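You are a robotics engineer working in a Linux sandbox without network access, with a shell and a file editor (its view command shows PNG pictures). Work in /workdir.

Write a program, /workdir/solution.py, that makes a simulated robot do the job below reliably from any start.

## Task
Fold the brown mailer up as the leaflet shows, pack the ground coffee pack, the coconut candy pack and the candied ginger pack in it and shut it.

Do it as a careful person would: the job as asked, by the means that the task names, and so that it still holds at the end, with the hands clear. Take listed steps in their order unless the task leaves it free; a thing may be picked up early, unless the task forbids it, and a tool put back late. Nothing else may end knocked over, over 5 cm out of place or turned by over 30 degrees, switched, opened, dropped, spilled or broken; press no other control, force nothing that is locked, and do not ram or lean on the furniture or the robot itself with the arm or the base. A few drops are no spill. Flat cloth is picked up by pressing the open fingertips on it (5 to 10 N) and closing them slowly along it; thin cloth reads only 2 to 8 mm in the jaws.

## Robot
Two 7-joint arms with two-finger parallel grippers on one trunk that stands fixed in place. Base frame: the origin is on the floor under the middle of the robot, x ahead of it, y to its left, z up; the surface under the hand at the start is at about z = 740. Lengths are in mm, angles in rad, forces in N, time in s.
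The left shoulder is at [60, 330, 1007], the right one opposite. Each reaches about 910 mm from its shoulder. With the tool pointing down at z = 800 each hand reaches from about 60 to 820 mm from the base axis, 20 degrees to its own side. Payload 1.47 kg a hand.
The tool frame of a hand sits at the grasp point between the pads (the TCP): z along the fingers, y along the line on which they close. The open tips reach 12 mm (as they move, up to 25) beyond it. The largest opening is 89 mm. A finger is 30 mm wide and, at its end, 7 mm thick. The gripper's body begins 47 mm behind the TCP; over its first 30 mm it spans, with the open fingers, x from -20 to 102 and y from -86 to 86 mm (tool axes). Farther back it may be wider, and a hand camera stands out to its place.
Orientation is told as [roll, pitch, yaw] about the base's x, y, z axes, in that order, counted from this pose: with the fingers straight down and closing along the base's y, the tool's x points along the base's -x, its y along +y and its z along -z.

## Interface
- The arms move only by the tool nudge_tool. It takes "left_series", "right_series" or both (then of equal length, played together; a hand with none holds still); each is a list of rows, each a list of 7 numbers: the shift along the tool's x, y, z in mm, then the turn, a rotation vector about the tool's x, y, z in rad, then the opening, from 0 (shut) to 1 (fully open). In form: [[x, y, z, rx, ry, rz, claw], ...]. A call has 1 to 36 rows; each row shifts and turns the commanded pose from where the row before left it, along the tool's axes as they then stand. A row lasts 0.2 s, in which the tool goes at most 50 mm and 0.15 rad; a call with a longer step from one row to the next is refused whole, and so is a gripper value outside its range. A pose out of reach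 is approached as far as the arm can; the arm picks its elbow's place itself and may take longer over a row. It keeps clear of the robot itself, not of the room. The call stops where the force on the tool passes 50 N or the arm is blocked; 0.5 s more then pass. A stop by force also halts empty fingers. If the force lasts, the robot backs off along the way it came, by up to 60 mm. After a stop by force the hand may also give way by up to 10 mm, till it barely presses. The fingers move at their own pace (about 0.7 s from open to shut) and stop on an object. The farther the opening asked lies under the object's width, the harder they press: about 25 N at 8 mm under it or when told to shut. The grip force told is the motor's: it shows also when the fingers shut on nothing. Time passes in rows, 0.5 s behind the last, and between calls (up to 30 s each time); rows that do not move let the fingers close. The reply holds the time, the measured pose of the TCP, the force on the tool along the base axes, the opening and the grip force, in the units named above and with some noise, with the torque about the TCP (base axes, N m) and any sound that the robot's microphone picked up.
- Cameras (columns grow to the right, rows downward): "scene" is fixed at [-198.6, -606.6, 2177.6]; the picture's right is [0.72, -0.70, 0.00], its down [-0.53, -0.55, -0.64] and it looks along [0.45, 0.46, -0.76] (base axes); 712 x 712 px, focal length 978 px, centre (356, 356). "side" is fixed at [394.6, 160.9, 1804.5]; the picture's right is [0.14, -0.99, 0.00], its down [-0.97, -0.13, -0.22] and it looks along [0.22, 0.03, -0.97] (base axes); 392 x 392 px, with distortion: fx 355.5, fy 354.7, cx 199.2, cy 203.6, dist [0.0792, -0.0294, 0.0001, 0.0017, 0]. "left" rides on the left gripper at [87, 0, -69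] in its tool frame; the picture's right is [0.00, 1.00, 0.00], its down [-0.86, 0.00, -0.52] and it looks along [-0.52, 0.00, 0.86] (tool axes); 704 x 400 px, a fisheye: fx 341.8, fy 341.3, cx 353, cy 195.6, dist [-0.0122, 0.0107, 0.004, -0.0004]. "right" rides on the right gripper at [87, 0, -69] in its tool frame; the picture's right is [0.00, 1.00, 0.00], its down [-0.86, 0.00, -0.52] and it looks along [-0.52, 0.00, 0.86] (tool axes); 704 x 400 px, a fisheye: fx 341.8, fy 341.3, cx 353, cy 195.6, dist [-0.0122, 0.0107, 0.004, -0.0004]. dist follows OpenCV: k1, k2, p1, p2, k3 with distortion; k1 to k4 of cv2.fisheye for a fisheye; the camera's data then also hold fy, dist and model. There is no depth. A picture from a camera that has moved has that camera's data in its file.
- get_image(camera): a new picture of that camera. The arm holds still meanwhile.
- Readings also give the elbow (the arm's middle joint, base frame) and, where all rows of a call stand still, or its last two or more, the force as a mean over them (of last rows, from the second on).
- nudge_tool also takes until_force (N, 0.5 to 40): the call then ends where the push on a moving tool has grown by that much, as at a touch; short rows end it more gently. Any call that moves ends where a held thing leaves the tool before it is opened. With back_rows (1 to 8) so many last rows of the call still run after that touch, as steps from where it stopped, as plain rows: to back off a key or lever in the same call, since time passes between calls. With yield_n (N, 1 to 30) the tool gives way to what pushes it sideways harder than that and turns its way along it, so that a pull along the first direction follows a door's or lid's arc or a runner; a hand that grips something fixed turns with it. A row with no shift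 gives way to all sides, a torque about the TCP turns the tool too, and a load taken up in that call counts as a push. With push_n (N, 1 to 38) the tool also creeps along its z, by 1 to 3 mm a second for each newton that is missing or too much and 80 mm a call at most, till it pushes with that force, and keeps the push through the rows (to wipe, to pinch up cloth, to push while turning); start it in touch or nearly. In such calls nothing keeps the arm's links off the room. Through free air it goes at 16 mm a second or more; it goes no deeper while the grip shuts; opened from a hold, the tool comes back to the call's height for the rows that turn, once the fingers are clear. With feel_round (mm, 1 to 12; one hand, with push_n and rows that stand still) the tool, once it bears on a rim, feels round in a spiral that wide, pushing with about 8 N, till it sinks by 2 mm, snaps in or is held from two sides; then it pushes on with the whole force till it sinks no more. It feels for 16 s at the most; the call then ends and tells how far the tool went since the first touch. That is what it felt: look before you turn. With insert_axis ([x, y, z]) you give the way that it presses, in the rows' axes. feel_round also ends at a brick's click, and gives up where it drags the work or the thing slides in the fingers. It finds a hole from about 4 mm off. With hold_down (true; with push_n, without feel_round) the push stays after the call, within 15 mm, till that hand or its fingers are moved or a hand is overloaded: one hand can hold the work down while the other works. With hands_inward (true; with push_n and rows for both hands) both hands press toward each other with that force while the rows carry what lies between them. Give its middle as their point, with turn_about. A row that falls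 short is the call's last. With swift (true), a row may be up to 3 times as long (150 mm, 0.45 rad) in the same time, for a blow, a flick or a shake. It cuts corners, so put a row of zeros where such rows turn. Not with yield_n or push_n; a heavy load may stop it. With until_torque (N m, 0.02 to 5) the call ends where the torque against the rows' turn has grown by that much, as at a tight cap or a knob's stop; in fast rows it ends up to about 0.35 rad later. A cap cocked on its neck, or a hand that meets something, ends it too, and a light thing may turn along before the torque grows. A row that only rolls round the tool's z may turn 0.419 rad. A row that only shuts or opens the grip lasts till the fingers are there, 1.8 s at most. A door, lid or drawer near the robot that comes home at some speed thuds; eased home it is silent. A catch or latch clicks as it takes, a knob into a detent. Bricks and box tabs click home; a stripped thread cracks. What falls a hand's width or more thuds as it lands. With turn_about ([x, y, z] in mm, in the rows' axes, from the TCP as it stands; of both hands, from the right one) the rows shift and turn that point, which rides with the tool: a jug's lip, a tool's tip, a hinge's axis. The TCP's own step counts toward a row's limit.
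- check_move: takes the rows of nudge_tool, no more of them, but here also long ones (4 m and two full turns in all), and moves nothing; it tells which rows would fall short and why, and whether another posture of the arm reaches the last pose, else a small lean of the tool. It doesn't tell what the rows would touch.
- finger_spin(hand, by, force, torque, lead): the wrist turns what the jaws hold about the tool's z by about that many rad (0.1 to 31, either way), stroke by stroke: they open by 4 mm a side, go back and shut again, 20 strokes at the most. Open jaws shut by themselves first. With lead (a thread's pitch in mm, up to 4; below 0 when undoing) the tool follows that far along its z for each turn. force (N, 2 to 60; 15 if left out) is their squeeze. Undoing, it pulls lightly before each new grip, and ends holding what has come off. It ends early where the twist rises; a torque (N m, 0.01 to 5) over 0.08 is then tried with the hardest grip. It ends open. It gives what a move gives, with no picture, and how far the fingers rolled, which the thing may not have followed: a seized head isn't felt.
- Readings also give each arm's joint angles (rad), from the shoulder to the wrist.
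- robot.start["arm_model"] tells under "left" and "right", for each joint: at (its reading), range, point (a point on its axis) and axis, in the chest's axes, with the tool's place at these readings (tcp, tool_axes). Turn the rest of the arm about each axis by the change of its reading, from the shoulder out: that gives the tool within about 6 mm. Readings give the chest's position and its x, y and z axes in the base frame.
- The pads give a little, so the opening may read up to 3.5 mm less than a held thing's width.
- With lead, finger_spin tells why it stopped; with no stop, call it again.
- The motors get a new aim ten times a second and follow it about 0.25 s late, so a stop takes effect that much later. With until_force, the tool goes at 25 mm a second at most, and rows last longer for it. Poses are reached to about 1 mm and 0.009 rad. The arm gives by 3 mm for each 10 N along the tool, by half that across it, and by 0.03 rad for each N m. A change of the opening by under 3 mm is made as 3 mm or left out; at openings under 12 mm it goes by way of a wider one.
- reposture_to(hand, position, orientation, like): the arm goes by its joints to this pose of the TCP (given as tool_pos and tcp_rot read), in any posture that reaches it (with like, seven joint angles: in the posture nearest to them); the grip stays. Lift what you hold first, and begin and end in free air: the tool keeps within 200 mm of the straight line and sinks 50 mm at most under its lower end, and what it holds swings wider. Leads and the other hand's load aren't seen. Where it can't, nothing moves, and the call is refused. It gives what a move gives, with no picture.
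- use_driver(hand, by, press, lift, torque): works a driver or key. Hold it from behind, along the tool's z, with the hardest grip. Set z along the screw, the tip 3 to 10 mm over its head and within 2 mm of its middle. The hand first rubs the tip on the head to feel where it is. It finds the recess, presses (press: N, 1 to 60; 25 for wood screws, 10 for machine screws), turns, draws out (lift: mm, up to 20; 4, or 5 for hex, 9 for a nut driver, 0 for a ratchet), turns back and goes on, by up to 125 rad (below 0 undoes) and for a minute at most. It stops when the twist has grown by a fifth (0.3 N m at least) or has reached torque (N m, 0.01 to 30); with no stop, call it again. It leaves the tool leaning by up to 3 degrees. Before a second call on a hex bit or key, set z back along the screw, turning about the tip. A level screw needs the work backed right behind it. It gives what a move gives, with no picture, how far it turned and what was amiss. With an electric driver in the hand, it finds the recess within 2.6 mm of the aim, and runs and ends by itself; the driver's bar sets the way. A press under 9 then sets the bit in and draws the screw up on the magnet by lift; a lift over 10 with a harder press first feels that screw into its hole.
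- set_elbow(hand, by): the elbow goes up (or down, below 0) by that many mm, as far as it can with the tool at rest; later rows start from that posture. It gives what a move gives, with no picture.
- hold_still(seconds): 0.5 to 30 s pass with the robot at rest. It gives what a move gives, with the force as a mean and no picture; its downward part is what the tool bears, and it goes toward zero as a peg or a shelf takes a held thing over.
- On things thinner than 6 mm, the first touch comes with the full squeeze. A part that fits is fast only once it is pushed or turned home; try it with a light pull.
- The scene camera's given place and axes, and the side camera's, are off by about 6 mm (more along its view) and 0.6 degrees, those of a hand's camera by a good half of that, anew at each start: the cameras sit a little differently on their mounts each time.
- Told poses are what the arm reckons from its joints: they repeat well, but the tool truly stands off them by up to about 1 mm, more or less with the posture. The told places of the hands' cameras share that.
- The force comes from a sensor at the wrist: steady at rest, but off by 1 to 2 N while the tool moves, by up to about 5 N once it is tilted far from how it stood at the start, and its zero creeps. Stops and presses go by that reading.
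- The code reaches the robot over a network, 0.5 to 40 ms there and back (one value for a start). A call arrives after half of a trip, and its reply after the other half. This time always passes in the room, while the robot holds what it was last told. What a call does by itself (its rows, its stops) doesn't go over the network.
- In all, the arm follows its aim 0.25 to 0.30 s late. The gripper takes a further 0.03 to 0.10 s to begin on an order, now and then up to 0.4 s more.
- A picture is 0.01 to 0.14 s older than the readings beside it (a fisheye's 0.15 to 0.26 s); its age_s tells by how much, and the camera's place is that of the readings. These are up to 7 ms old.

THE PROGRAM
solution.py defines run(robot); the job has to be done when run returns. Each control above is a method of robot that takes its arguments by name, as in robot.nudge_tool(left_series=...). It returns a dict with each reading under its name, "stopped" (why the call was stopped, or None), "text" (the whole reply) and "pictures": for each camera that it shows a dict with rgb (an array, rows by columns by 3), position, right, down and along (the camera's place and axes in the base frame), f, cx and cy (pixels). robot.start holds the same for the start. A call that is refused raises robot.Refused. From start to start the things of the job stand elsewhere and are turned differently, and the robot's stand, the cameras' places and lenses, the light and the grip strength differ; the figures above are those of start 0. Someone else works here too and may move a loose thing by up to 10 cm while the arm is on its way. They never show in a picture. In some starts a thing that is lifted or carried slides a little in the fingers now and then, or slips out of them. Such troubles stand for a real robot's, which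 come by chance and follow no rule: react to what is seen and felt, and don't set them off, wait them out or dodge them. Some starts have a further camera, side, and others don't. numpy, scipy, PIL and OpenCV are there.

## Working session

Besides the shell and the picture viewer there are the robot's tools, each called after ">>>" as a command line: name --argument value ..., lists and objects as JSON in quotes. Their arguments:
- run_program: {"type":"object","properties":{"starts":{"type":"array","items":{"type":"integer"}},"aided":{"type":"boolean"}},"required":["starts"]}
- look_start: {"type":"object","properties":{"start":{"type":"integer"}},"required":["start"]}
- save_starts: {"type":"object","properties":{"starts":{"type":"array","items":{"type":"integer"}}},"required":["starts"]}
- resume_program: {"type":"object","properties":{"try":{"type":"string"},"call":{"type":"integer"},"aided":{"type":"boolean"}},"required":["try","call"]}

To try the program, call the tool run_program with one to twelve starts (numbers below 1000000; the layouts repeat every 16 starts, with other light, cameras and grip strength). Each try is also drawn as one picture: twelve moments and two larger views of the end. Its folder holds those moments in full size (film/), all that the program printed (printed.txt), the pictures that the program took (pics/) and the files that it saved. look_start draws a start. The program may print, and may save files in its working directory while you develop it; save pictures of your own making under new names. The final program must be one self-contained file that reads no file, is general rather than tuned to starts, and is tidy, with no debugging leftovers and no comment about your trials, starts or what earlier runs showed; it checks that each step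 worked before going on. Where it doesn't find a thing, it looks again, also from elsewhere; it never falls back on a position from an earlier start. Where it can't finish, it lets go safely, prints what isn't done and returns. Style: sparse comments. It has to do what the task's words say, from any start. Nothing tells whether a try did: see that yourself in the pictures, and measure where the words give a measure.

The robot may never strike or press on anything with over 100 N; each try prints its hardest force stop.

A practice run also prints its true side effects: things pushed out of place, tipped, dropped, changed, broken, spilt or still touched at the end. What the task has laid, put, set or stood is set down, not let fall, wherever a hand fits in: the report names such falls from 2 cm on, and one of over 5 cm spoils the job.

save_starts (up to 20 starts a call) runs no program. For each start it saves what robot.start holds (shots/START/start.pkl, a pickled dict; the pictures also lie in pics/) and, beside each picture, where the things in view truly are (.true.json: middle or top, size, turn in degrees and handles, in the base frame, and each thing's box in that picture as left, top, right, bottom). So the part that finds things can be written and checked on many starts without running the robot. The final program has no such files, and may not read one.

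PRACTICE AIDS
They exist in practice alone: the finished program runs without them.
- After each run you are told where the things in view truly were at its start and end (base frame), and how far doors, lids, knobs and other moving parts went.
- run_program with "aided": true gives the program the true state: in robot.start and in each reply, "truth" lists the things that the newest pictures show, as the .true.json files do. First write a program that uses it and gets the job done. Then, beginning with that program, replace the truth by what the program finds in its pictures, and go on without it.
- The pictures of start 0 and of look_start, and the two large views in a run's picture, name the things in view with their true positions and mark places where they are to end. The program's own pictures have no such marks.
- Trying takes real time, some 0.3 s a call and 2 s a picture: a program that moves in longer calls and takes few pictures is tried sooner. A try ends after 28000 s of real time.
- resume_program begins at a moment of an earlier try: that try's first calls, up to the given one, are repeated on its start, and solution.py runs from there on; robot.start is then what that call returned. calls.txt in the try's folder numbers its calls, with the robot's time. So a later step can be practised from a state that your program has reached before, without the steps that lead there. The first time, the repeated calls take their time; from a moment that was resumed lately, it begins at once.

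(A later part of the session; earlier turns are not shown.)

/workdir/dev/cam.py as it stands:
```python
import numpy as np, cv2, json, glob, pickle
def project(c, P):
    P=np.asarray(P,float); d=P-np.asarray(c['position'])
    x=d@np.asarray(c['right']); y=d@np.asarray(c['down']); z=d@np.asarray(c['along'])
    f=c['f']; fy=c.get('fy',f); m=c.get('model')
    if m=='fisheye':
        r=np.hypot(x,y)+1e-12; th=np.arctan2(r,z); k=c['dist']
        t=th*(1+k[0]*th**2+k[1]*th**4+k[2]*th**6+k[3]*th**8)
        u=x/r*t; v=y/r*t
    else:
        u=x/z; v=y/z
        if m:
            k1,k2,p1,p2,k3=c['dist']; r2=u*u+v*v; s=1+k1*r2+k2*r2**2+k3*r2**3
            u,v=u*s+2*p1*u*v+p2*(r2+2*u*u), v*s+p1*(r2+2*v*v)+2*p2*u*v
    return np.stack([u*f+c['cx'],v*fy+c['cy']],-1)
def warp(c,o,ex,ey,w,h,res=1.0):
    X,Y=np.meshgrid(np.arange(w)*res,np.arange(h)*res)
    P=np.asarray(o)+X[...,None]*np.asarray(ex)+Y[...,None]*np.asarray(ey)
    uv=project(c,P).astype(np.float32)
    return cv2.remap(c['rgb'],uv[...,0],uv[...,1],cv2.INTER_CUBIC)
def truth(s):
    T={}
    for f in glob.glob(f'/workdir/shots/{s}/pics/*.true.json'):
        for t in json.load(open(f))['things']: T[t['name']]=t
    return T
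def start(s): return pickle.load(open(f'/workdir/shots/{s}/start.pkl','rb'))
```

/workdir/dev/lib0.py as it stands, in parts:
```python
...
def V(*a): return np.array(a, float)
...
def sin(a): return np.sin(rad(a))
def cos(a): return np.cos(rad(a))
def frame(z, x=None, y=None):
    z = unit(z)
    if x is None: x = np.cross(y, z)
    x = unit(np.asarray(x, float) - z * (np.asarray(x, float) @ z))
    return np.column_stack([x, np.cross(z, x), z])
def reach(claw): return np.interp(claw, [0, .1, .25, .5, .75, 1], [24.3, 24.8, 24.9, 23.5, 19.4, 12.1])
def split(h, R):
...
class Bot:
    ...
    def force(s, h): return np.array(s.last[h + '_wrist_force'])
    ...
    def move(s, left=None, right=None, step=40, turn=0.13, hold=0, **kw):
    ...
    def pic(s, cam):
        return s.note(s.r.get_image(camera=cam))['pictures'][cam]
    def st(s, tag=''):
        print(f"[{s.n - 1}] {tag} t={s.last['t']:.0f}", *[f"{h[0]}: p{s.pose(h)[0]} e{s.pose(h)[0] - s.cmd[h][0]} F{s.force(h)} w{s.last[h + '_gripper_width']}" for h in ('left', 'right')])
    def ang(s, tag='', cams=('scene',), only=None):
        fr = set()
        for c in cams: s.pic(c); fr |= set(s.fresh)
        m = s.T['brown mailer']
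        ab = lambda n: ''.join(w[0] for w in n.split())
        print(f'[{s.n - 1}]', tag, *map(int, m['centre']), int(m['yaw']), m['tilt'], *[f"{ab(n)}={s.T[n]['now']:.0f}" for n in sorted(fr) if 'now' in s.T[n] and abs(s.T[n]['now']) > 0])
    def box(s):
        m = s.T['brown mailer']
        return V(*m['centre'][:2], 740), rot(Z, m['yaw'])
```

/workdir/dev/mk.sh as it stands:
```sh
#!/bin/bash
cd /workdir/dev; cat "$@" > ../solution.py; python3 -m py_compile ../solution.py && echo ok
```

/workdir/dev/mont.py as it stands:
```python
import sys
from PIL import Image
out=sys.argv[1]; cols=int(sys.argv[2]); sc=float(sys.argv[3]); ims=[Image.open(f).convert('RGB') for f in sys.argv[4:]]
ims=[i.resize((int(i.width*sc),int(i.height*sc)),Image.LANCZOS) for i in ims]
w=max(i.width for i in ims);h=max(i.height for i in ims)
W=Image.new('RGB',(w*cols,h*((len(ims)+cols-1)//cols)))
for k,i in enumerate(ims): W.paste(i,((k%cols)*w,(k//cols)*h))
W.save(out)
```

View /workdir/pics/m.png

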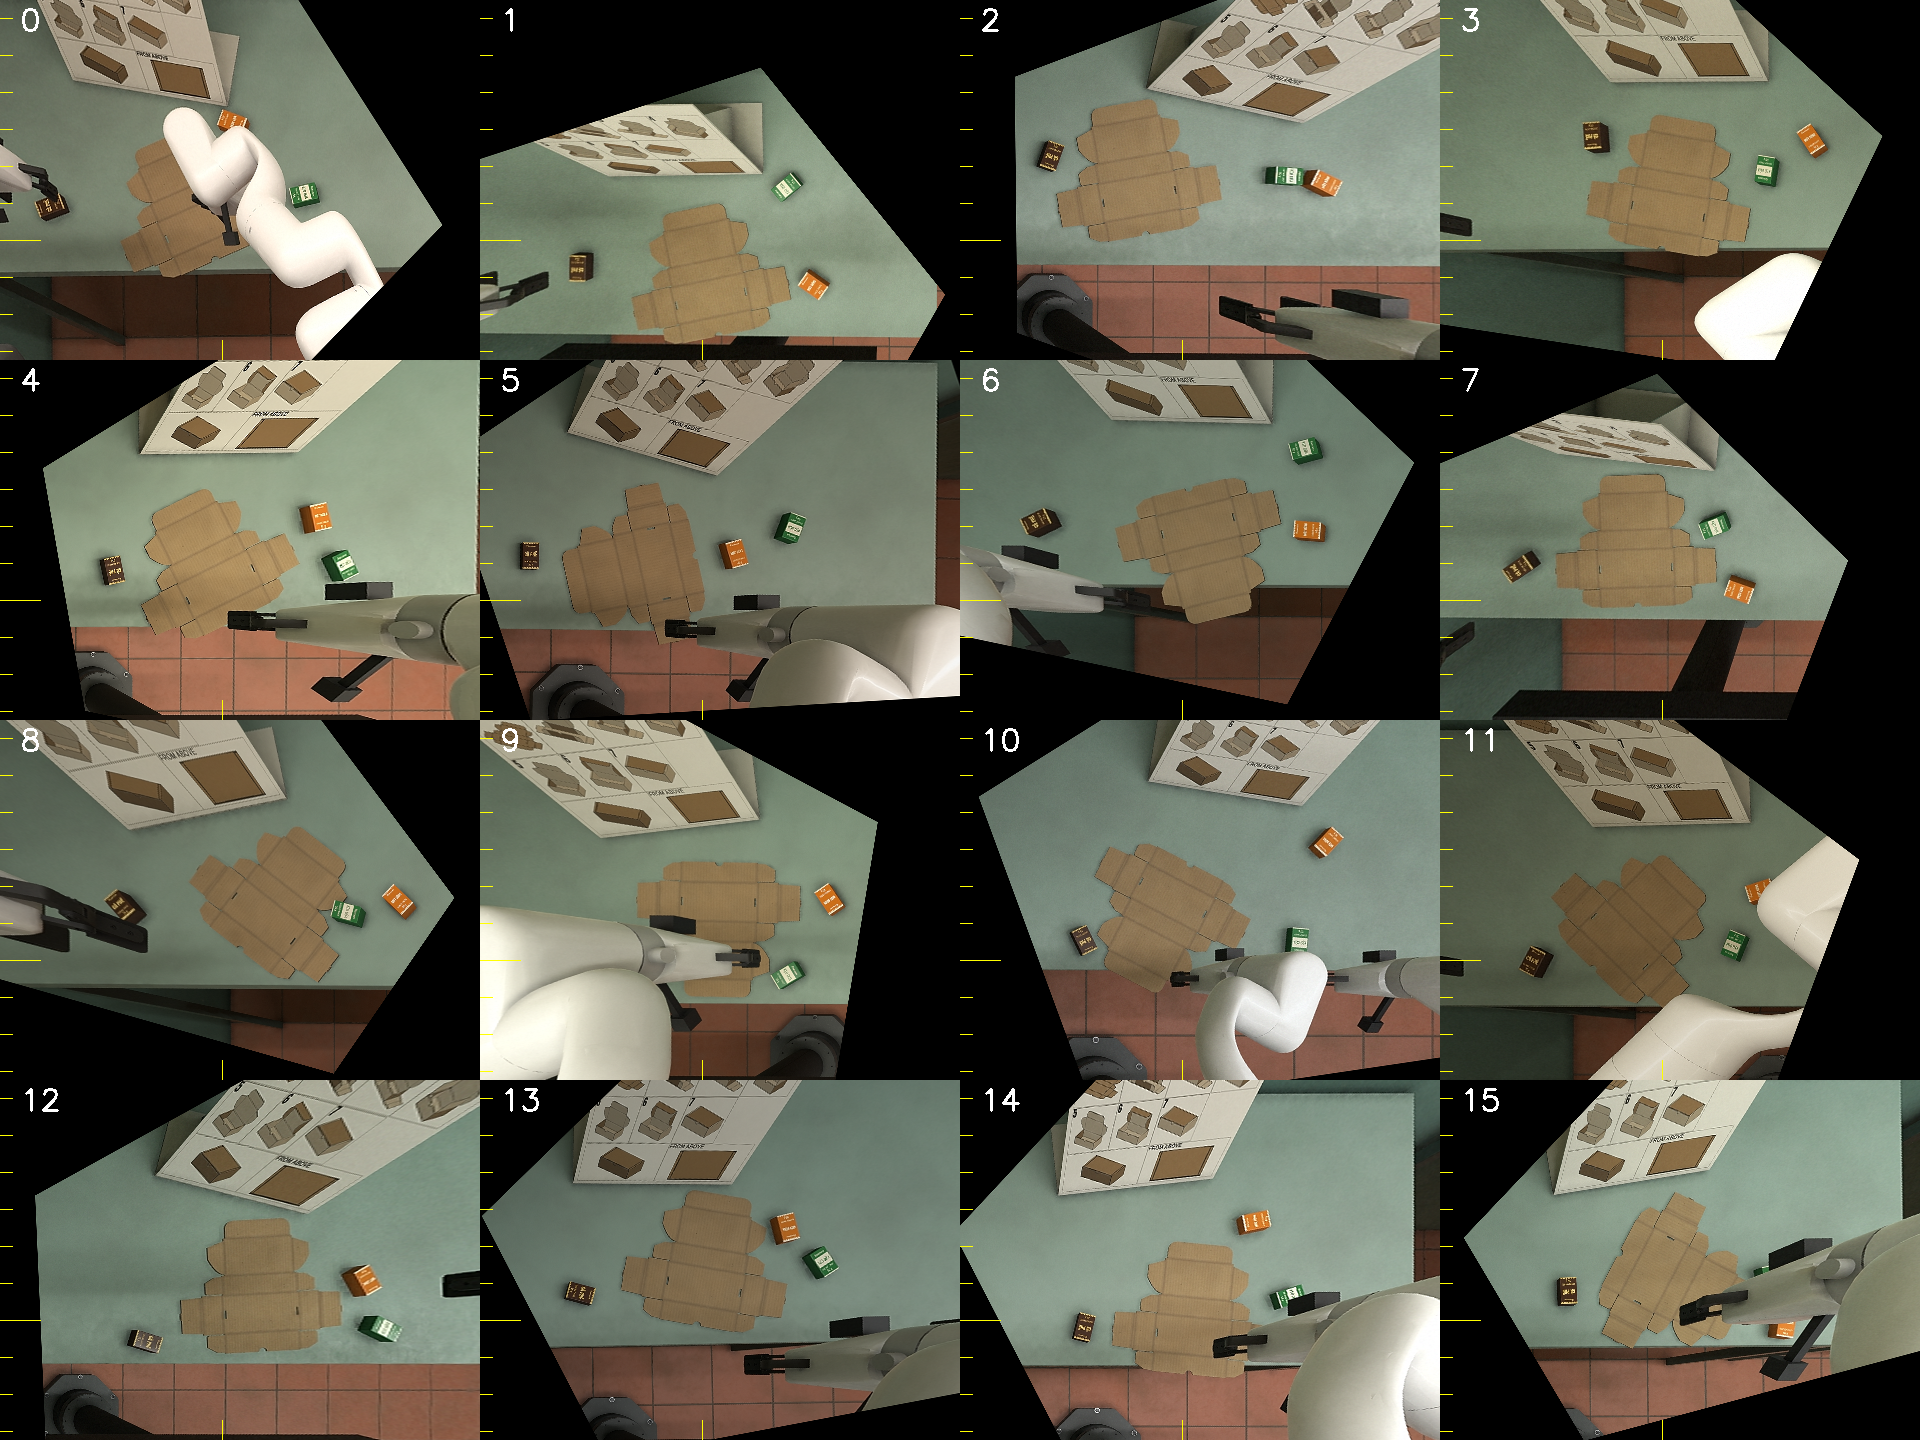

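```bash
cd /workdir; python3 - <<'E'
s=open('dev/lib0.py').read()
s=s.replace("def reach(claw): return np.interp(claw, [0, .1, .25, .5, .75, 1], [24.3, 24.8, 24.9, 23.5, 19.4, 12.1])","def reach(claw): return np.sqrt(55 ** 2 - (44.45 * claw - 9) ** 2) - 29.95")
open('dev/lib0.py','w').write(s)
E
cat > dev/e5.py <<'E'
def run(robot):
    b = Bot(robot)
    o, B = b.box()
    h = 'right'
    e = V(-15, 0, 24.3)
    def at(q, R, pt=e, c=0): return (o + B @ V(*q) - R @ pt, R, c)
    RL = B @ frame(V(.4, 0, -1), x=V(1, 0, 0)); eL = V(0, 0, 12)
    dn = list(map(float, RL.T @ -Z))
    b.move(left=at((-60, 20, 60), RL, eL, 1)); b.move(left=at((-60, 20, 12), RL, eL, 1))
    b.move(left=(None, None, 1), hold=3, push_n=8, insert_axis=dn); b.st('press')
    p, R = b.cmd['left']
    b.move(left=(p - X * 65, R, 1), step=8, push_n=8, hold_down=True, insert_axis=dn); b.st('drag'); b.ang()
    o, B = b.box()
    RR = B @ frame(V(0, .8, -1), x=V(0, -1, 0))
    b.move(right=at((60, -130, 60), RR)); b.move(right=[at((60, -130, -12), RR), at((60, -97, -12), RR)], step=10); b.st()
    arc = lambda a, r=42: at((60, -52 - r * cos(a) - 1.5 * sin(a), 1.5 + r * sin(a) - 1.5 * cos(a)), RR)
    for A in (15, 30, 60):
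        b.move(right=[arc(a) for a in [*range(0, A, 10), A]], step=8); print('F', B.T @ b.force(h), end=''); b.ang(A)
        b.move(right=[arc(a) for a in range(A, -11, -10)], step=8); b.ang('rel')
    for A in (90, 110, 130, 150, 170):
        b.move(right=[arc(a) for a in [*range(0, A, 10), A]], step=8); print('F', B.T @ b.force(h), end=''); b.ang(A)
        b.move(right=[arc(a) for a in range(A, 19, -10)], step=8); b.ang('rel')
    robot.hold_still(seconds=20); b.ang('later')
E
dev/mk.sh lib0.py e5.py
```

```text
ok
```

>>> run_program --starts '[7]' --aided true

```text
start 7: the program ran to its end; ended at 76 s after 41 calls; force stops 0; side effects: sh box is still touched; sh box back is still touched; picture: runs/010_start7/film.png
truly, at the start (base frame, mm): brown mailer middle [572.0, 72.0, 741.0], turned -87.0 degrees; ground coffee pack middle [580.0, 370.0, 751.0], turned 35.0 degrees; brown mailer inside top [576.0, 72.0, 743.0], turned -87.0 degrees; coconut candy pack middle [694.0, -144.0, 751.0], turned -159.0 degrees; candied ginger pack middle [524.0, -211.0, 751.0], turned 161.0 degrees; brown mailer left inner wall middle [564.0, 261.0, 741.0], turned to 0.0 degrees (shut 90.0, open 0.0); brown mailer left wall top middle [565.0, 232.0, 741.0], turned to -0.0 degrees (shut 90.0, open 0.0); brown mailer left back ear middle [644.0, 198.0, 741.0], turned to 0.0 degrees (shut 90.0, open 0.0); brown mailer left outer wall middle [567.0, 202.0, 741.0], turned to -0.0 degrees (shut 90.0, open 0.0); brown mailer left lid wing middle [722.0, 190.0, 741.0], turned to 0.0 degrees (shut 90.0, open 0.0); brown mailer left front ear middle [490.0, 191.0, 741.0], turned to -0.0 degrees (shut 90.0, open 0.0); brown mailer back wall middle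 [650.0, 76.0, 741.0], turned to -0.0 degrees (shut 90.0, open 0.0); brown mailer lid middle [727.0, 79.0, 741.0], turned to -0.0 degrees (shut 90.0, open 0.0); brown mailer front wall middle [495.0, 69.0, 741.0], turned to 0.0 degrees (shut 90.0, open 0.0); brown mailer right front ear middle [501.0, -53.0, 741.0], turned to -0.0 degrees (shut 90.0, open 0.0); brown mailer tuck flap middle [799.0, 82.0, 741.0], turned to -0.0 degrees (shut 90.0, open 0.0)
truly, at the end (base frame, mm): brown mailer middle [532.0, 71.0, 741.0], turned -83.0 degrees; ground coffee pack middle [580.0, 370.0, 751.0], turned 35.0 degrees; brown mailer inside top [536.0, 72.0, 743.0], turned -83.0 degrees; coconut candy pack middle [694.0, -144.0, 751.0], turned -159.0 degrees; candied ginger pack middle [524.0, -211.0, 751.0], turned 161.0 degrees; brown mailer left outer wall middle [517.0, 201.0, 742.0], turned to 0.0 degrees (shut 90.0, open 0.0); brown mailer front wall middle [455.0, 62.0, 742.0], turned to 1.0 degrees (shut 90.0, open 0.0); brown mailer right front ear middle [470.0, -59.0, 742.0], turned to 0.0 degrees (shut 90.0, open 0.0); brown mailer left back ear middle [594.0, 202.0, 742.0], turned to 0.0 degrees (shut 90.0, open 0.0); brown mailer left wall top middle [513.0, 230.0, 742.0], turned to -0.0 degrees (shut 90.0, open 0.0); brown mailer left front ear middle [442.0, 184.0, 742.0], turned to 0.0 degrees (shut 90.0, open 0.0); brown mailer back wall middle [610.0, 81.0, 741.0], turned to -0.0 degrees (shut 90.0, open 0.0); brown mailer left inner wall middle [510.0, 259.0, 742.0], turned to -0.0 degrees (shut 90.0, open 0.0); brown mailer right outer wall middle [547.0, -58.0, 742.0], turned to 0.0 degrees (shut 90.0, open 0.0); brown mailer left lid wing middle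 [673.0, 200.0, 742.0], turned to 0.0 degrees (shut 90.0, open 0.0); brown mailer right wall top middle [551.0, -87.0, 742.0], turned to -0.0 degrees (shut 90.0, open 0.0)
truly, parts that move: brown mailer left inner wall turns from 90 (shut) to 0 (open) degrees: 0 at the start, 0 to 0 on the way, -0 at the end; brown mailer left wall top turns from 90 (shut) to 0 (open) degrees: -0 at the start, -0 to -0 on the way, -0 at the end; brown mailer left back ear turns from 90 (shut) to 0 (open) degrees: 0 at the start, 0 to 0 on the way, 0 at the end; brown mailer left outer wall turns from 90 (shut) to 0 (open) degrees: -0 at the start, -0 to -0 on the way, 0 at the end; brown mailer left lid wing turns from 90 (shut) to 0 (open) degrees: 0 at the start, 0 to 0 on the way, 0 at the end; brown mailer left front ear turns from 90 (shut) to 0 (open) degrees: -0 at the start, -0 to -0 on the way, 0 at the end; brown mailer back wall turns from 90 (shut) to 0 (open) degrees: -0 at the start, -0 to 0.1 on the way, -0 at the end; brown mailer lid turns from 90 (shut) to 0 (open) degrees: -0 at the start, -0 to -0 on the way, 0 at the end
[3] press t=6 l: p[589.  137.  758.9] e[0. 0. 0.] F[-3.2  0.9  9.4] w89.2 r: p[ 433.9 -160.4 1059.8] e[-0.3  0.   0.1] F[ 0.2  0.  -0.1] w88.8
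[4] drag t=8 l: p[527.9 138.1 758. ] e[0. 0. 0.] F[0.9 1.8 9.9] w90.0 r: p[ 434.1 -160.4 1059.7] e[-0.1  0.   0. ] F[ 0.2  0.  -0.1] w88.8
[5]  529 72 741 -85 0 row=0
[7]  t=13 l: p[527.  138.1 758.1] e[-0.9  0.   0.1] F[1.2 1.1 7.4] w90.0 r: p[403.    1.3 737.4] e[-7.8 -0.1 -0.2] F[-11.8  -3.1   4.8] w0.0
F [ 0.3  0.4 -0.1][9] 15 532 71 741 -83 0 bw=0 fw=1
[11] rel 532 71 741 -83 0 bw=0 fw=1
F [ 0.7  0.3 -0.4][13] 30 532 71 741 -83 0 bw=0 fw=1
[15] rel 532 71 741 -83 0 fw=1
F [ 0.2  0.3 -0.4][17] 60 532 71 741 -83 0 fw=1
[19] rel 532 71 741 -83 0 fw=1
F [ 0.5  0.1 -0.5][21] 90 532 71 741 -83 0 fw=1
[23] rel 532 71 741 -83 0 fw=1
F [ 0.6  0.3 -0.4][25] 110 532 71 741 -83 0 fw=1
[27] rel 532 71 741 -83 0 fw=1
F [ 0.2  0.4 -0.1][29] 130 532 71 741 -83 0 fw=1
[31] rel 532 71 741 -83 0 fw=1
F [ 0.4  0.3 -0.2][33] 150 532 71 741 -83 0 fw=1
[35] rel 532 71 741 -83 0 fw=1
F [ 5.  -9.9 25.2][37] 170 532 71 741 -83 0 fw=1
[39] rel 532 71 741 -83 0 fw=1
[40] later 532 71 741 -83 0 fw=1
```

```bash
cd /workdir; python3 - <<'E'
s=open('dev/e5.py').read()
s=s.replace("(-60, 20,","(-50, 4,")
s=s.replace("""    p, R = b.cmd['left']
    b.move(left=(p - X * 65, R, 1), step=8, push_n=8, hold_down=True, insert_axis=dn); b.st('drag'); b.ang()
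""","""    for i in range(2):
        p, R = b.cmd['left']
        b.move(left=(p + X * (502 - b.T['brown mailer']['centre'][0]), R, 1), step=4, push_n=8, hold_down=True, insert_axis=dn); b.st('drag'); b.ang()
""").replace("150, 170)","150)")
open('dev/e5.py','w').write(s)
E
dev/mk.sh lib0.py e5.py
```

```text
ok
```

>>> run_program --starts '[7]' --aided true

```text
start 7: the program ran to its end; ended at 71 s after 39 calls; force stops 0; side effects: sh box is still touched; sh box front is still touched; picture: runs/011_start7/film.png
truly, at the start (base frame, mm): brown mailer middle [572.0, 72.0, 741.0], turned -87.0 degrees; ground coffee pack middle [580.0, 370.0, 751.0], turned 35.0 degrees; brown mailer inside top [576.0, 72.0, 743.0], turned -87.0 degrees; coconut candy pack middle [694.0, -144.0, 751.0], turned -159.0 degrees; candied ginger pack middle [524.0, -211.0, 751.0], turned 161.0 degrees; brown mailer left inner wall middle [564.0, 261.0, 741.0], turned to 0.0 degrees (shut 90.0, open 0.0); brown mailer left wall top middle [565.0, 232.0, 741.0], turned to -0.0 degrees (shut 90.0, open 0.0); brown mailer left back ear middle [644.0, 198.0, 741.0], turned to 0.0 degrees (shut 90.0, open 0.0); brown mailer left outer wall middle [567.0, 202.0, 741.0], turned to -0.0 degrees (shut 90.0, open 0.0); brown mailer left lid wing middle [722.0, 190.0, 741.0], turned to 0.0 degrees (shut 90.0, open 0.0); brown mailer left front ear middle [490.0, 191.0, 741.0], turned to -0.0 degrees (shut 90.0, open 0.0); brown mailer back wall middle [650.0, 76.0, 741.0], turned to -0.0 degrees (shut 90.0, open 0.0); brown mailer lid middle [727.0, 79.0, 741.0], turned to -0.0 degrees (shut 90.0, open 0.0); brown mailer front wall middle [495.0, 69.0,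 741.0], turned to 0.0 degrees (shut 90.0, open 0.0); brown mailer right front ear middle [501.0, -53.0, 741.0], turned to -0.0 degrees (shut 90.0, open 0.0); brown mailer tuck flap middle [799.0, 82.0, 741.0], turned to -0.0 degrees (shut 90.0, open 0.0)
truly, at the end (base frame, mm): brown mailer middle [519.0, 74.0, 742.0], turned -79.0 degrees; ground coffee pack middle [580.0, 370.0, 751.0], turned 35.0 degrees; brown mailer inside top [523.0, 75.0, 743.0], turned -79.0 degrees; coconut candy pack middle [694.0, -144.0, 751.0], turned -159.0 degrees; candied ginger pack middle [524.0, -211.0, 751.0], turned 161.0 degrees; brown mailer front wall middle [442.0, 59.0, 741.0], turned to -0.0 degrees (shut 90.0, open 0.0); brown mailer left outer wall middle [493.0, 202.0, 742.0], turned to 0.2 degrees (shut 90.0, open 0.0); brown mailer left front ear middle [419.0, 179.0, 742.0], turned to 0.8 degrees (shut 90.0, open 0.0); brown mailer right front ear middle [468.0, -61.0, 742.0], turned to 0.0 degrees (shut 90.0, open 0.0); brown mailer left wall top middle [487.0, 231.0, 742.0], turned to 0.0 degrees (shut 90.0, open 0.0); brown mailer back wall middle [595.0, 90.0, 742.0], turned to -0.0 degrees (shut 90.0, open 0.0); brown mailer left back ear middle [570.0, 209.0, 742.0], turned to 1.1 degrees (shut 90.0, open 0.0); brown mailer left inner wall middle [481.0, 259.0, 742.0], turned to 0.0 degrees (shut 90.0, open 0.0); brown mailer right outer wall middle [544.0, -53.0, 742.0], turned to 0.1 degrees (shut 90.0, open 0.0); brown mailer right wall top middle [550.0, -82.0, 742.0], turned to -0.1 degrees (shut 90.0, open 0.0); brown mailer left lid wing middle [649.0, 214.0, 742.0], turned to 1.0 degrees (shut 90.0, open 0.0)
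truly, parts that move: brown mailer left inner wall turns from 90 (shut) to 0 (open) degrees: 0 at the start, 0 to 0 on the way, 0 at the end; brown mailer left wall top turns from 90 (shut) to 0 (open) degrees: -0 at the start, -0 to -0 on the way, 0 at the end; brown mailer left back ear turns from 90 (shut) to 0 (open) degrees: 0 at the start, 0 to 9.4 on the way, 1.1 at the end; brown mailer left outer wall turns from 90 (shut) to 0 (open) degrees: -0 at the start, -0 to 10.3 on the way, 0.2 at the end; brown mailer left lid wing turns from 90 (shut) to 0 (open) degrees: 0 at the start, 0 to 5.1 on the way, 1 at the end; brown mailer left front ear turns from 90 (shut) to 0 (open) degrees: -0 at the start, -0 to 7 on the way, 0.8 at the end; brown mailer back wall turns from 90 (shut) to 0 (open) degrees: -0 at the start, -0 to 1.9 on the way, -0 at the end; brown mailer lid turns from 90 (shut) to 0 (open) degrees: -0 at the start, -0 to -0 on the way, -0 at the end
[3] press t=6 l: p[573.5 126.  759. ] e[0. 0. 0.] F[-3.6  1.5  9.4] w89.2 r: p[ 433.9 -160.4 1059.8] e[-0.3  0.   0.1] F[0.2 0.  0.1] w88.8
[4] drag t=10 l: p[507.1 126.9 758.3] e[0. 0. 0.] F[1.5 0.5 7.8] w90.0 r: p[ 434.1 -160.4 1059.7] e[-0.1  0.   0. ] F[-0.1  0.  -0.1] w88.8
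[5]  524 72 741 -86 0 row=0
[6] drag t=11 l: p[485.3 126.7 758.1] e[0. 0. 0.] F[3.2 0.3 9.1] w90.0 r: p[ 434.1 -160.4 1059.7] e[-0.1  0.   0. ] F[ 0.   0.1 -0.1] w88.8
[7]  507 73 741 -86 0 row=0
[9]  t=17 l: p[484.3 126.7 758.3] e[-1.   0.   0.2] F[1.4 1.1 8.6] w90.0 r: p[388.3   4.7 737. ] e[ 0.3  0.1 -0.2] F[ 0.3 -0.3 -0.4] w0.0
F [ 1.  -2.7 -3.2][11] 15 507 73 749 -85 4 bw=0 fw=8 lbe=4 lfe=3 low=4 row=0
[13] rel 508 73 742 -84 0 bw=0 fw=5 lbe=1 lfe=1 low=1 row=0
F [ 1.9 -3.3 -3.3][15] 30 511 73 754 -83 7 bw=1 fw=9 lbe=6 lfe=6 low=7 row=0
  stop: stopped in row 5 (left hand): the held thing left the tool; the commanded pose is now the measured one
[17] rel 510 73 741 -82 0 lbe=1 lfe=1 llw=1 low=1 row=0
F [ 4.  -4.6 -3.4][19] 60 523 76 761 -77 10 bw=2 fw=9 lbe=9 lfe=7 llw=5 low=10 row=0
  stop: stopped in row 6 (left hand): the held thing left the tool; the commanded pose is now the measured one
[21] rel 519 74 742 -79 0 lbe=1 lfe=1 llw=1 low=0 row=0 rwt=-0
F [ 0.5  0.2 -0.2][23] 90 519 74 742 -79 0 lbe=1 lfe=1 low=0 riw=-0 row=0 rwt=-0
[25] rel 519 74 742 -79 0 lbe=1 lfe=1 llw=1 low=0 row=0 rwt=-0
F [ 0.5  0.1 -0.3][27] 110 519 74 742 -79 0 lbe=1 lfe=1 low=0 riw=-0 row=0 rwt=-0
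[29] rel 519 74 742 -79 0 lbe=1 lfe=1 llw=1 low=0 row=0 rwt=-0
F [ 0.3  0.2 -0.3][31] 130 519 74 742 -79 0 lbe=1 lfe=1 low=0 riw=-0 row=0 rwt=-0
[33] rel 519 74 742 -79 0 lbe=1 lfe=1 llw=1 low=0 row=0 rwt=-0
F [ 0.3  0.3 -0.4][35] 150 519 74 742 -79 0 lbe=1 lfe=1 low=0 riw=-0 row=0 rwt=-0
[37] rel 519 74 742 -79 0 lbe=1 lfe=1 llw=1 low=0 row=0 rwt=-0
[38] later 519 74 742 -79 0 lbe=1 lfe=1 llw=1 low=0 row=0 rwt=-0
```

```bash
cd /workdir/dev; cat > grip.py <<'E'
from cam import *
from PIL import Image
import glob
fs=sorted(f for f in glob.glob('../runs/003_start7/pics/*left.png') if '000_' not in f)
out=[]
for f,p,k in zip(fs,[(500,-61.4,851.6),(499,-60.6,851.6),(499,-60.6,851.6)],range(3)):
    c=json.load(open(f[:-3]+'json')); c['rgb']=np.array(Image.open(f).convert('RGB'))
    c['rgb']=(255*(c['rgb']/255.)**0.6).astype(np.uint8)
    im=warp(c,np.array(p)+(110,0,210),(-1,0,0),(0,0,-1),550,625,0.4)
    for x in range(-100,101,20):
        cv2.line(im,(int((110+x)/.4),0),(int((110+x)/.4),625),(0,255,255),1); cv2.putText(im,str(x),(int((110+x)/.4)+2,620),0,.4,(255,0,0))
    for z in range(-200,41,20):
        cv2.line(im,(0,int((210+z)/.4)),(550,int((210+z)/.4)),(0,255,255),1); cv2.putText(im,str(z),(0,int((210+z)/.4)-2),0,.4,(255,0,0))
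    out.append(im)
Image.fromarray(np.hstack(out)).save('../pics/m.png')
E
python3 grip.py; cd ..; python3 - <<'E'
s=open('dev/e5.py').read()
s=s.replace("    o, B = b.box()\n    RR","""    p, R = b.cmd['left']; b.move(left=(p + Z * 40, R, 1))
    o, B = b.box()
    RL = B @ frame(V(0, -.2, -1), x=V(0, 1, 0)); dn = list(map(float, RL.T @ -Z))
    b.move(left=at((0, 10, 50), RL, eL, 1)); b.move(left=at((0, 10, 8), RL, eL, 1))
    b.move(left=(None, None, 1), hold=3, push_n=25, hold_down=True, insert_axis=dn); b.st('press'); b.ang()
    o, B = b.box()
    RR""").replace("at((60,","at((35,").replace("(502 -","(497 -")
open('dev/e5.py','w').write(s)
E
dev/mk.sh lib0.py e5.py
```

```text
ok
```

View /workdir/pics/m.png

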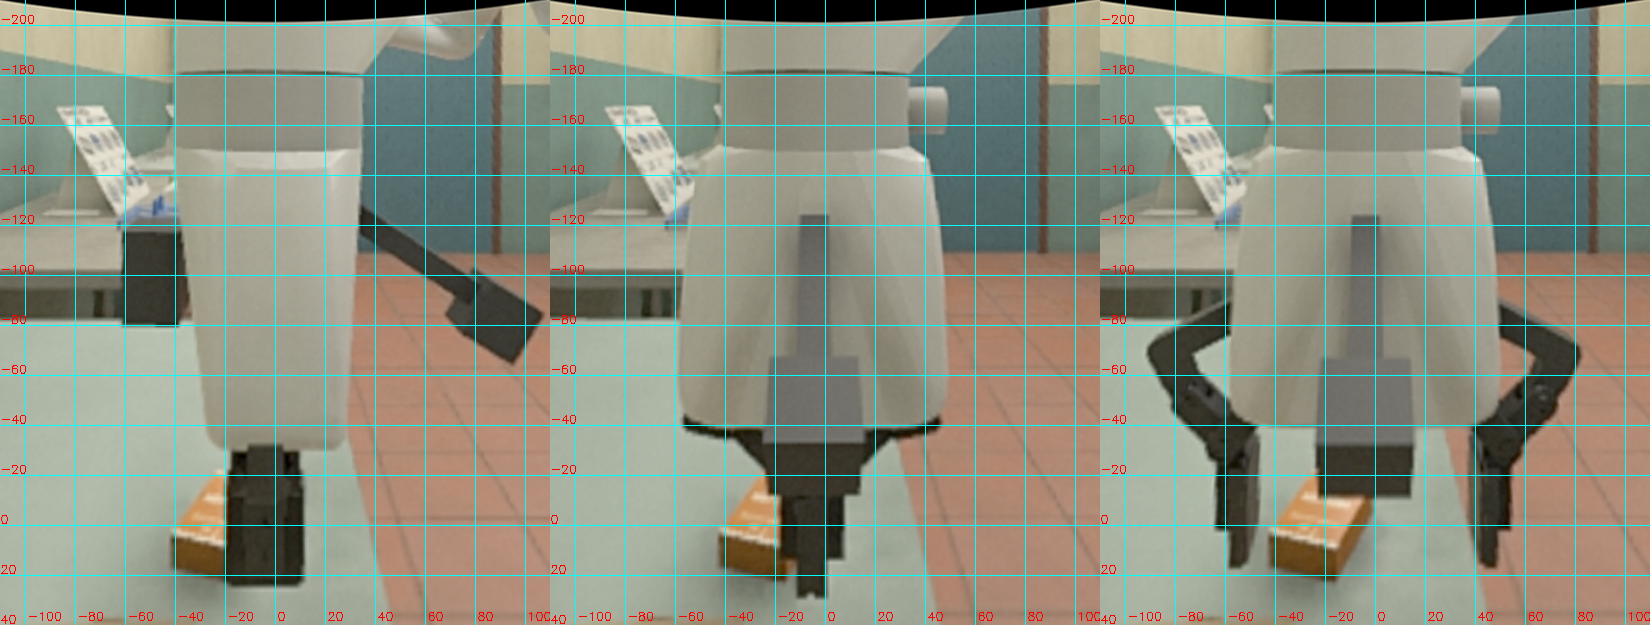

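>>> run_program --starts '[7]' --aided true

```text
start 7: the program ran to its end; ended at 79 s after 44 calls; force stops 0; side effects: sh box is still touched; picture: runs/012_start7/film.png
truly, at the start (base frame, mm): brown mailer middle [572.0, 72.0, 741.0], turned -87.0 degrees; ground coffee pack middle [580.0, 370.0, 751.0], turned 35.0 degrees; brown mailer inside top [576.0, 72.0, 743.0], turned -87.0 degrees; coconut candy pack middle [694.0, -144.0, 751.0], turned -159.0 degrees; candied ginger pack middle [524.0, -211.0, 751.0], turned 161.0 degrees; brown mailer left inner wall middle [564.0, 261.0, 741.0], turned to 0.0 degrees (shut 90.0, open 0.0); brown mailer left wall top middle [565.0, 232.0, 741.0], turned to -0.0 degrees (shut 90.0, open 0.0); brown mailer left back ear middle [644.0, 198.0, 741.0], turned to 0.0 degrees (shut 90.0, open 0.0); brown mailer left outer wall middle [567.0, 202.0, 741.0], turned to -0.0 degrees (shut 90.0, open 0.0); brown mailer left lid wing middle [722.0, 190.0, 741.0], turned to 0.0 degrees (shut 90.0, open 0.0); brown mailer left front ear middle [490.0, 191.0, 741.0], turned to -0.0 degrees (shut 90.0, open 0.0); brown mailer back wall middle [650.0, 76.0, 741.0], turned to -0.0 degrees (shut 90.0, open 0.0); brown mailer lid middle [727.0, 79.0, 741.0], turned to -0.0 degrees (shut 90.0, open 0.0); brown mailer front wall middle [495.0, 69.0, 741.0], turned to 0.0 degrees (shut 90.0, open 0.0); brown mailer right front ear middle [501.0, -53.0, 741.0], turned to -0.0 degrees (shut 90.0, open 0.0); brown mailer tuck flap middle [799.0, 82.0, 741.0], turned to -0.0 degrees (shut 90.0, open 0.0)
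truly, at the end (base frame, mm): brown mailer middle [508.0, 70.0, 741.0], turned -84.0 degrees; ground coffee pack middle [580.0, 370.0, 751.0], turned 35.0 degrees; brown mailer inside top [512.0, 71.0, 743.0], turned -84.0 degrees; coconut candy pack middle [694.0, -144.0, 751.0], turned -159.0 degrees; candied ginger pack middle [524.0, -211.0, 751.0], turned 161.0 degrees; brown mailer back wall middle [586.0, 78.0, 742.0], turned to 0.2 degrees (shut 90.0, open 0.0); brown mailer front wall middle [448.0, 64.0, 766.0], turned to 70.9 degrees (shut 90.0, open 0.0); brown mailer right front ear middle [460.0, -57.0, 765.0], turned to -0.9 degrees (shut 90.0, open 0.0); brown mailer right outer wall middle [521.0, -59.0, 742.0], turned to 0.1 degrees (shut 90.0, open 0.0); brown mailer left outer wall middle [495.0, 200.0, 742.0], turned to 0.1 degrees (shut 90.0, open 0.0); brown mailer right back ear middle [596.0, -44.0, 742.0], turned to 0.0 degrees (shut 90.0, open 0.0); brown mailer left back ear middle [572.0, 199.0, 742.0], turned to 0.0 degrees (shut 90.0, open 0.0); brown mailer left front ear middle [436.0, 186.0, 765.0], turned to -0.9 degrees (shut 90.0, open 0.0); brown mailer lid middle [662.0, 85.0, 742.0], turned to -0.0 degrees (shut 90.0, open 0.0); brown mailer right wall top middle [523.0, -89.0, 742.0], turned to -0.0 degrees (shut 90.0, open 0.0); brown mailer left wall top middle [493.0, 229.0, 742.0], turned to -0.0 degrees (shut 90.0, open 0.0)
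truly, parts that move: brown mailer left inner wall turns from 90 (shut) to 0 (open) degrees: 0 at the start, 0 to 0 on the way, -0 at the end; brown mailer left wall top turns from 90 (shut) to 0 (open) degrees: -0 at the start, -0 to -0 on the way, -0 at the end; brown mailer left back ear turns from 90 (shut) to 0 (open) degrees: 0 at the start, 0 to 0 on the way, 0 at the end; brown mailer left outer wall turns from 90 (shut) to 0 (open) degrees: -0 at the start, -0 to 0.6 on the way, 0.1 at the end; brown mailer left lid wing turns from 90 (shut) to 0 (open) degrees: 0 at the start, 0 to 0 on the way, 0 at the end; brown mailer left front ear turns from 90 (shut) to 0 (open) degrees: -0 at the start, -7.1 to -0 on the way, -0.9 at the end; brown mailer back wall turns from 90 (shut) to 0 (open) degrees: -0 at the start, -0 to 3 on the way, 0.2 at the end; brown mailer lid turns from 90 (shut) to 0 (open) degrees: -0 at the start, -0 to -0 on the way, -0 at the end
[3] press t=6 l: p[574.3 126.4 759. ] e[0. 0. 0.] F[-1.7  1.2  7.4] w89.2 r: p[ 434.  -160.4 1059.8] e[-0.2  0.   0.1] F[0.3 0.  0.1] w88.8
[4] drag t=10 l: p[501.4 126.8 758.1] e[0. 0. 0.] F[2.4 0.3 6.9] w90.0 r: p[ 434.  -160.4 1059.8] e[-0.2  0.   0.1] F[0.2 0.1 0.2] w88.8
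[5]  520 72 741 -86 0 row=0
[6] drag t=12 l: p[478.6 126.8 758.1] e[0. 0. 0.] F[2.4 0.2 7.3] w90.4 r: p[ 434.1 -160.4 1059.7] e[-0.1  0.   0. ] F[ 0.1 -0.1  0. ] w88.8
[7]  503 72 741 -85 0 row=0
  stop: stopped in row 1 (left hand): the held thing left the tool; the commanded pose is now the measured one
[11] press t=18 l: p[515.3  72.8 756.4] e[0. 0. 0.] F[-7.9  4.1 24.9] w89.2 r: p[ 433.7 -160.8 1059.9] e[-0.5 -0.4  0.2] F[0.3 0.  0. ] w88.8
[12]  503 72 741 -85 0 row=0
[14]  t=24 l: p[515.5  72.6 756.3] e[ 0.2 -0.2 -0.1] F[-6.9  3.  24.6] w89.2 r: p[382.2  25.8 737.9] e[-0.2 -0.2  0.1] F[ 0.2 -0.5 -0.3] w0.0
F [ 1.3 -2.5 -4.8][16] 15 506 71 743 -85 2 bw=2 fw=14 low=0 row=0
[18] rel 506 71 741 -85 0 bw=0 fw=5 low=0 row=0
F [ 1.1 -3.8 -4.7][20] 30 507 71 744 -84 3 bw=3 fw=19 low=1 row=1
[22] rel 507 71 741 -84 0 bw=0 fw=6 low=1 row=1
F [ 0.4 -4.9 -2. ][24] 60 508 70 741 -84 0 bw=0 fw=50 low=1 row=1
[26] rel 508 70 741 -84 0 bw=0 fw=23 low=1 row=1
F [ 1.  -4.8  0.1][28] 90 508 70 741 -84 0 bw=0 fw=79 low=1 row=1
[30] rel 508 70 741 -84 0 bw=0 fw=38 low=1 row=1
F [ 0.8 -4.1  1.6][32] 110 508 70 741 -84 0 bw=0 fw=99 low=1 row=1
[34] rel 508 70 741 -84 0 bw=0 fw=49 low=1 row=1
F [-0.5 -2.7  3.5][36] 130 508 70 741 -84 0 bw=0 fw=121 low=1 row=1
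[38] rel 508 70 741 -84 0 bw=0 fw=61 low=1 row=1
F [ 1.3 -5.3  8.8][40] 150 508 70 741 -84 0 bw=0 fw=139 lfe=-7 low=0 rfe=-7 row=0
[42] rel 508 70 741 -84 0 bw=0 fw=71 lfe=-1 low=0 rfe=-1 row=0
[43] later 508 70 741 -84 0 bw=0 fw=71 lfe=-1 low=0 rfe=-1 row=0
```

```bash
cd /workdir
cat > dev/e6.py <<'E'
def run(robot):
    b = Bot(robot); b.pic('scene')
    o, B = b.box(); h = 'right'
    def at(q, R, pt=V(0, 0, 24.3), c=0): return (o + B @ V(*q) - R @ pt, R, c)
    def touch(q, n, R, c=0):
        m = R.T @ B @ n
        return at(q + n * (15 * abs(m[0]) + 6 * abs(m[1])), R)
    RL = B @ frame(V(.15, -.35, -1), x=V(0, 1, 0)); dn = list(map(float, RL.T @ -Z)); eL = V(0, 0, 12)
    p, R = b.cmd['left']
    for i in range(2): b.move(left=(p + Z * 25, R, 0), hold=2)
    b.move(left=at((-20, 35, 25), RL)); b.move(left=at((-20, 35, 12), RL))
    b.move(left=(None, None, 0), hold=3, push_n=20, hold_down=True, insert_axis=dn); b.ang()
    o, B = b.box()
    RR = B @ frame(V(0, .6, -1), x=V(0, -1, 0))
    def arc(a, r=36):
        n = V(0, -sin(a), -cos(a))
        return touch(V(35, -52 - r * cos(a), 1.5 + r * sin(a)) + 1.5 * n, n, RR)
    for A, wait in ((135, 0), (135, 25), (155, 0), (170, 0), (180, 0), (188, 0)):
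        b.move(right=[arc(a) for a in [*range(50, A, 10), A]], step=8)
        if wait: robot.hold_still(seconds=wait)
        print('F', B.T @ b.force(h), end=''); b.ang(A)
        b.move(right=[arc(a) for a in range(A, 49, -10)], step=8); b.ang('rel')
    for A in (70, 45, 20):
        def back(a, r=40):
            n = V(0, sin(a), cos(a))
            return touch(V(70, -52 - r * cos(a), 1.5 + r * sin(a)) + 1.5 * n, n, RR)
        if A == 70:
            RR = B @ frame(V(-.2, 0, -1), y=V(0, 1, 0))
            b.move(right=[at((70, -90, 80), RR), at((70, -30, 80), RR), back(110)])
        b.move(right=[back(a) for a in [*range(110, A, -10), A]], step=8); print('F', B.T @ b.force(h), end=''); b.ang(f'back {A}')
        b.move(right=[back(a) for a in range(A, 111, 10)], step=8); b.ang('rel')
E
dev/mk.sh lib0.py e6.py
```

```text
ok
```

>>> resume_program --try "012_start7" --call 34 --aided true

```text
start 7: the program ran to its end; ended at 142 s after 45 calls; force stops 0; side effects: sh box is still touched; picture: runs/013_start7/film.png
truly, at the start (base frame, mm): brown mailer middle [572.0, 72.0, 741.0], turned -87.0 degrees; ground coffee pack middle [580.0, 370.0, 751.0], turned 35.0 degrees; brown mailer inside top [576.0, 72.0, 743.0], turned -87.0 degrees; coconut candy pack middle [694.0, -144.0, 751.0], turned -159.0 degrees; candied ginger pack middle [524.0, -211.0, 751.0], turned 161.0 degrees; brown mailer left inner wall middle [564.0, 261.0, 741.0], turned to 0.0 degrees (shut 90.0, open 0.0); brown mailer left wall top middle [565.0, 232.0, 741.0], turned to -0.0 degrees (shut 90.0, open 0.0); brown mailer left back ear middle [644.0, 198.0, 741.0], turned to 0.0 degrees (shut 90.0, open 0.0); brown mailer left outer wall middle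 [567.0, 202.0, 741.0], turned to -0.0 degrees (shut 90.0, open 0.0); brown mailer left lid wing middle [722.0, 190.0, 741.0], turned to 0.0 degrees (shut 90.0, open 0.0); brown mailer left front ear middle [490.0, 191.0, 741.0], turned to -0.0 degrees (shut 90.0, open 0.0); brown mailer back wall middle [650.0, 76.0, 741.0], turned to -0.0 degrees (shut 90.0, open 0.0); brown mailer lid middle [727.0, 79.0, 741.0], turned to -0.0 degrees (shut 90.0, open 0.0); brown mailer front wall middle [495.0, 69.0, 741.0], turned to 0.0 degrees (shut 90.0, open 0.0); brown mailer right front ear middle [501.0, -53.0, 741.0], turned to -0.0 degrees (shut 90.0, open 0.0); brown mailer tuck flap middle [799.0, 82.0, 741.0], turned to -0.0 degrees (shut 90.0, open 0.0)
truly, at the end (base frame, mm): brown mailer middle [523.0, 66.0, 741.0], turned -82.0 degrees; ground coffee pack middle [580.0, 370.0, 751.0], turned 35.0 degrees; brown mailer inside top [527.0, 67.0, 743.0], turned -82.0 degrees; coconut candy pack middle [694.0, -144.0, 751.0], turned -159.0 degrees; candied ginger pack middle [524.0, -211.0, 751.0], turned 161.0 degrees; brown mailer back wall middle [600.0, 77.0, 742.0], turned to 0.2 degrees (shut 90.0, open 0.0); brown mailer right front ear middle [470.0, -65.0, 758.0], turned to -5.8 degrees (shut 90.0, open 0.0); brown mailer front wall middle [454.0, 56.0, 761.0], turned to 46.4 degrees (shut 90.0, open 0.0); brown mailer right outer wall middle [541.0, -63.0, 742.0], turned to 0.1 degrees (shut 90.0, open 0.0); brown mailer left back ear middle [582.0, 198.0, 742.0], turned to 0.1 degrees (shut 90.0, open 0.0); brown mailer right wall top middle [545.0, -92.0, 742.0], turned to -0.0 degrees (shut 90.0, open 0.0); brown mailer left outer wall middle [505.0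, 195.0, 742.0], turned to 0.1 degrees (shut 90.0, open 0.0); brown mailer lid middle [676.0, 88.0, 742.0], turned to -0.0 degrees (shut 90.0, open 0.0); brown mailer right inner wall middle [549.0, -121.0, 742.0], turned to -0.0 degrees (shut 90.0, open 0.0); brown mailer right back ear middle [616.0, -44.0, 742.0], turned to 0.0 degrees (shut 90.0, open 0.0); brown mailer left wall top middle [501.0, 224.0, 742.0], turned to -0.0 degrees (shut 90.0, open 0.0)
truly, parts that move: brown mailer left inner wall turns from 90 (shut) to 0 (open) degrees: 0 at the start, 0 to 0 on the way, -0 at the end; brown mailer left wall top turns from 90 (shut) to 0 (open) degrees: -0 at the start, -0 to -0 on the way, -0 at the end; brown mailer left back ear turns from 90 (shut) to 0 (open) degrees: 0 at the start, 0 to 0.1 on the way, 0.1 at the end; brown mailer left outer wall turns from 90 (shut) to 0 (open) degrees: -0 at the start, -0 to 0.6 on the way, 0.1 at the end; brown mailer left lid wing turns from 90 (shut) to 0 (open) degrees: 0 at the start, 0 to 0 on the way, 0 at the end; brown mailer left front ear turns from 90 (shut) to 0 (open) degrees: -0 at the start, -41 to -0 on the way, -1.6 at the end; brown mailer back wall turns from 90 (shut) to 0 (open) degrees: -0 at the start, -0 to 3 on the way, 0.2 at the end; brown mailer lid turns from 90 (shut) to 0 (open) degrees: -0 at the start, -0 to -0 on the way, -0 at the end
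  stop: stopped in row 2 (left hand): the held thing left the tool; the commanded pose is now the measured one
[7]  517 68 741 -84 0 fw=49 low=0 row=0
F [ 0.4 -3.8  0.4][9] 135 523 66 742 -82 0 bw=0 fw=127 lbe=0 low=1 row=1
[11] rel 523 66 741 -82 0 bw=0 fw=65 lbe=0 low=1 row=1
F [ 0.5 -3.9  0.2][13] 135 523 66 741 -82 0 bw=0 fw=128 lbe=0 low=1 row=0
[15] rel 523 66 741 -82 0 bw=0 fw=76 lbe=0 low=1 row=0
F [ 1.6 -6.8  6.6][17] 155 523 66 741 -82 0 bw=0 fw=141 lbe=0 lfe=-13 low=0 rfe=-13 row=0
[19] rel 523 66 741 -82 0 bw=0 fw=79 lbe=0 lfe=-2 low=0 rfe=-2 row=0
F [  2.6 -10.3  11.7][21] 170 523 66 741 -82 0 bw=0 fw=146 lbe=0 lfe=-22 low=0 rfe=-22 row=0
[23] rel 523 66 741 -82 0 bw=0 fw=82 lbe=0 lfe=-10 low=0 rfe=-10 row=0
F [  4.1 -12.7  17.4][25] 180 523 66 741 -82 0 bw=0 fw=149 lbe=0 lfe=-32 low=0 rfe=-32 row=0
[27] rel 523 66 741 -82 0 bw=0 fw=85 lbe=0 lfe=-16 low=0 rfe=-16 row=0
F [  5.1 -12.9  21.4][29] 188 523 66 741 -82 0 bw=0 fw=150 lbe=0 lfe=-41 low=0 rfe=-41 row=0
[31] rel 523 66 741 -82 0 bw=0 fw=87 lbe=0 lfe=-18 low=0 rfe=-18 row=0
F [0.2 2.5 0. ][34] back 70 523 66 742 -82 0 bw=0 fw=59 lbe=0 lfe=-12 low=0 rfe=-12 row=0
[36] rel 523 66 741 -82 0 bw=0 fw=93 lbe=0 lfe=-13 low=0 rfe=-13 row=0
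F [0.2 2.3 0.5][38] back 45 523 66 741 -82 0 bw=0 fw=39 lbe=0 lfe=-4 low=0 rfe=-4 row=0
[40] rel 523 66 741 -82 0 bw=0 fw=66 lbe=0 lfe=-13 low=0 rfe=-13 row=0
F [0.7 1.8 0.9][42] back 20 523 66 741 -82 0 bw=0 fw=18 lbe=0 lfe=-2 low=0 rfe=-2 row=0
[44] rel 523 66 741 -82 0 bw=0 fw=46 lbe=0 low=0 rfe=-6 row=0
```

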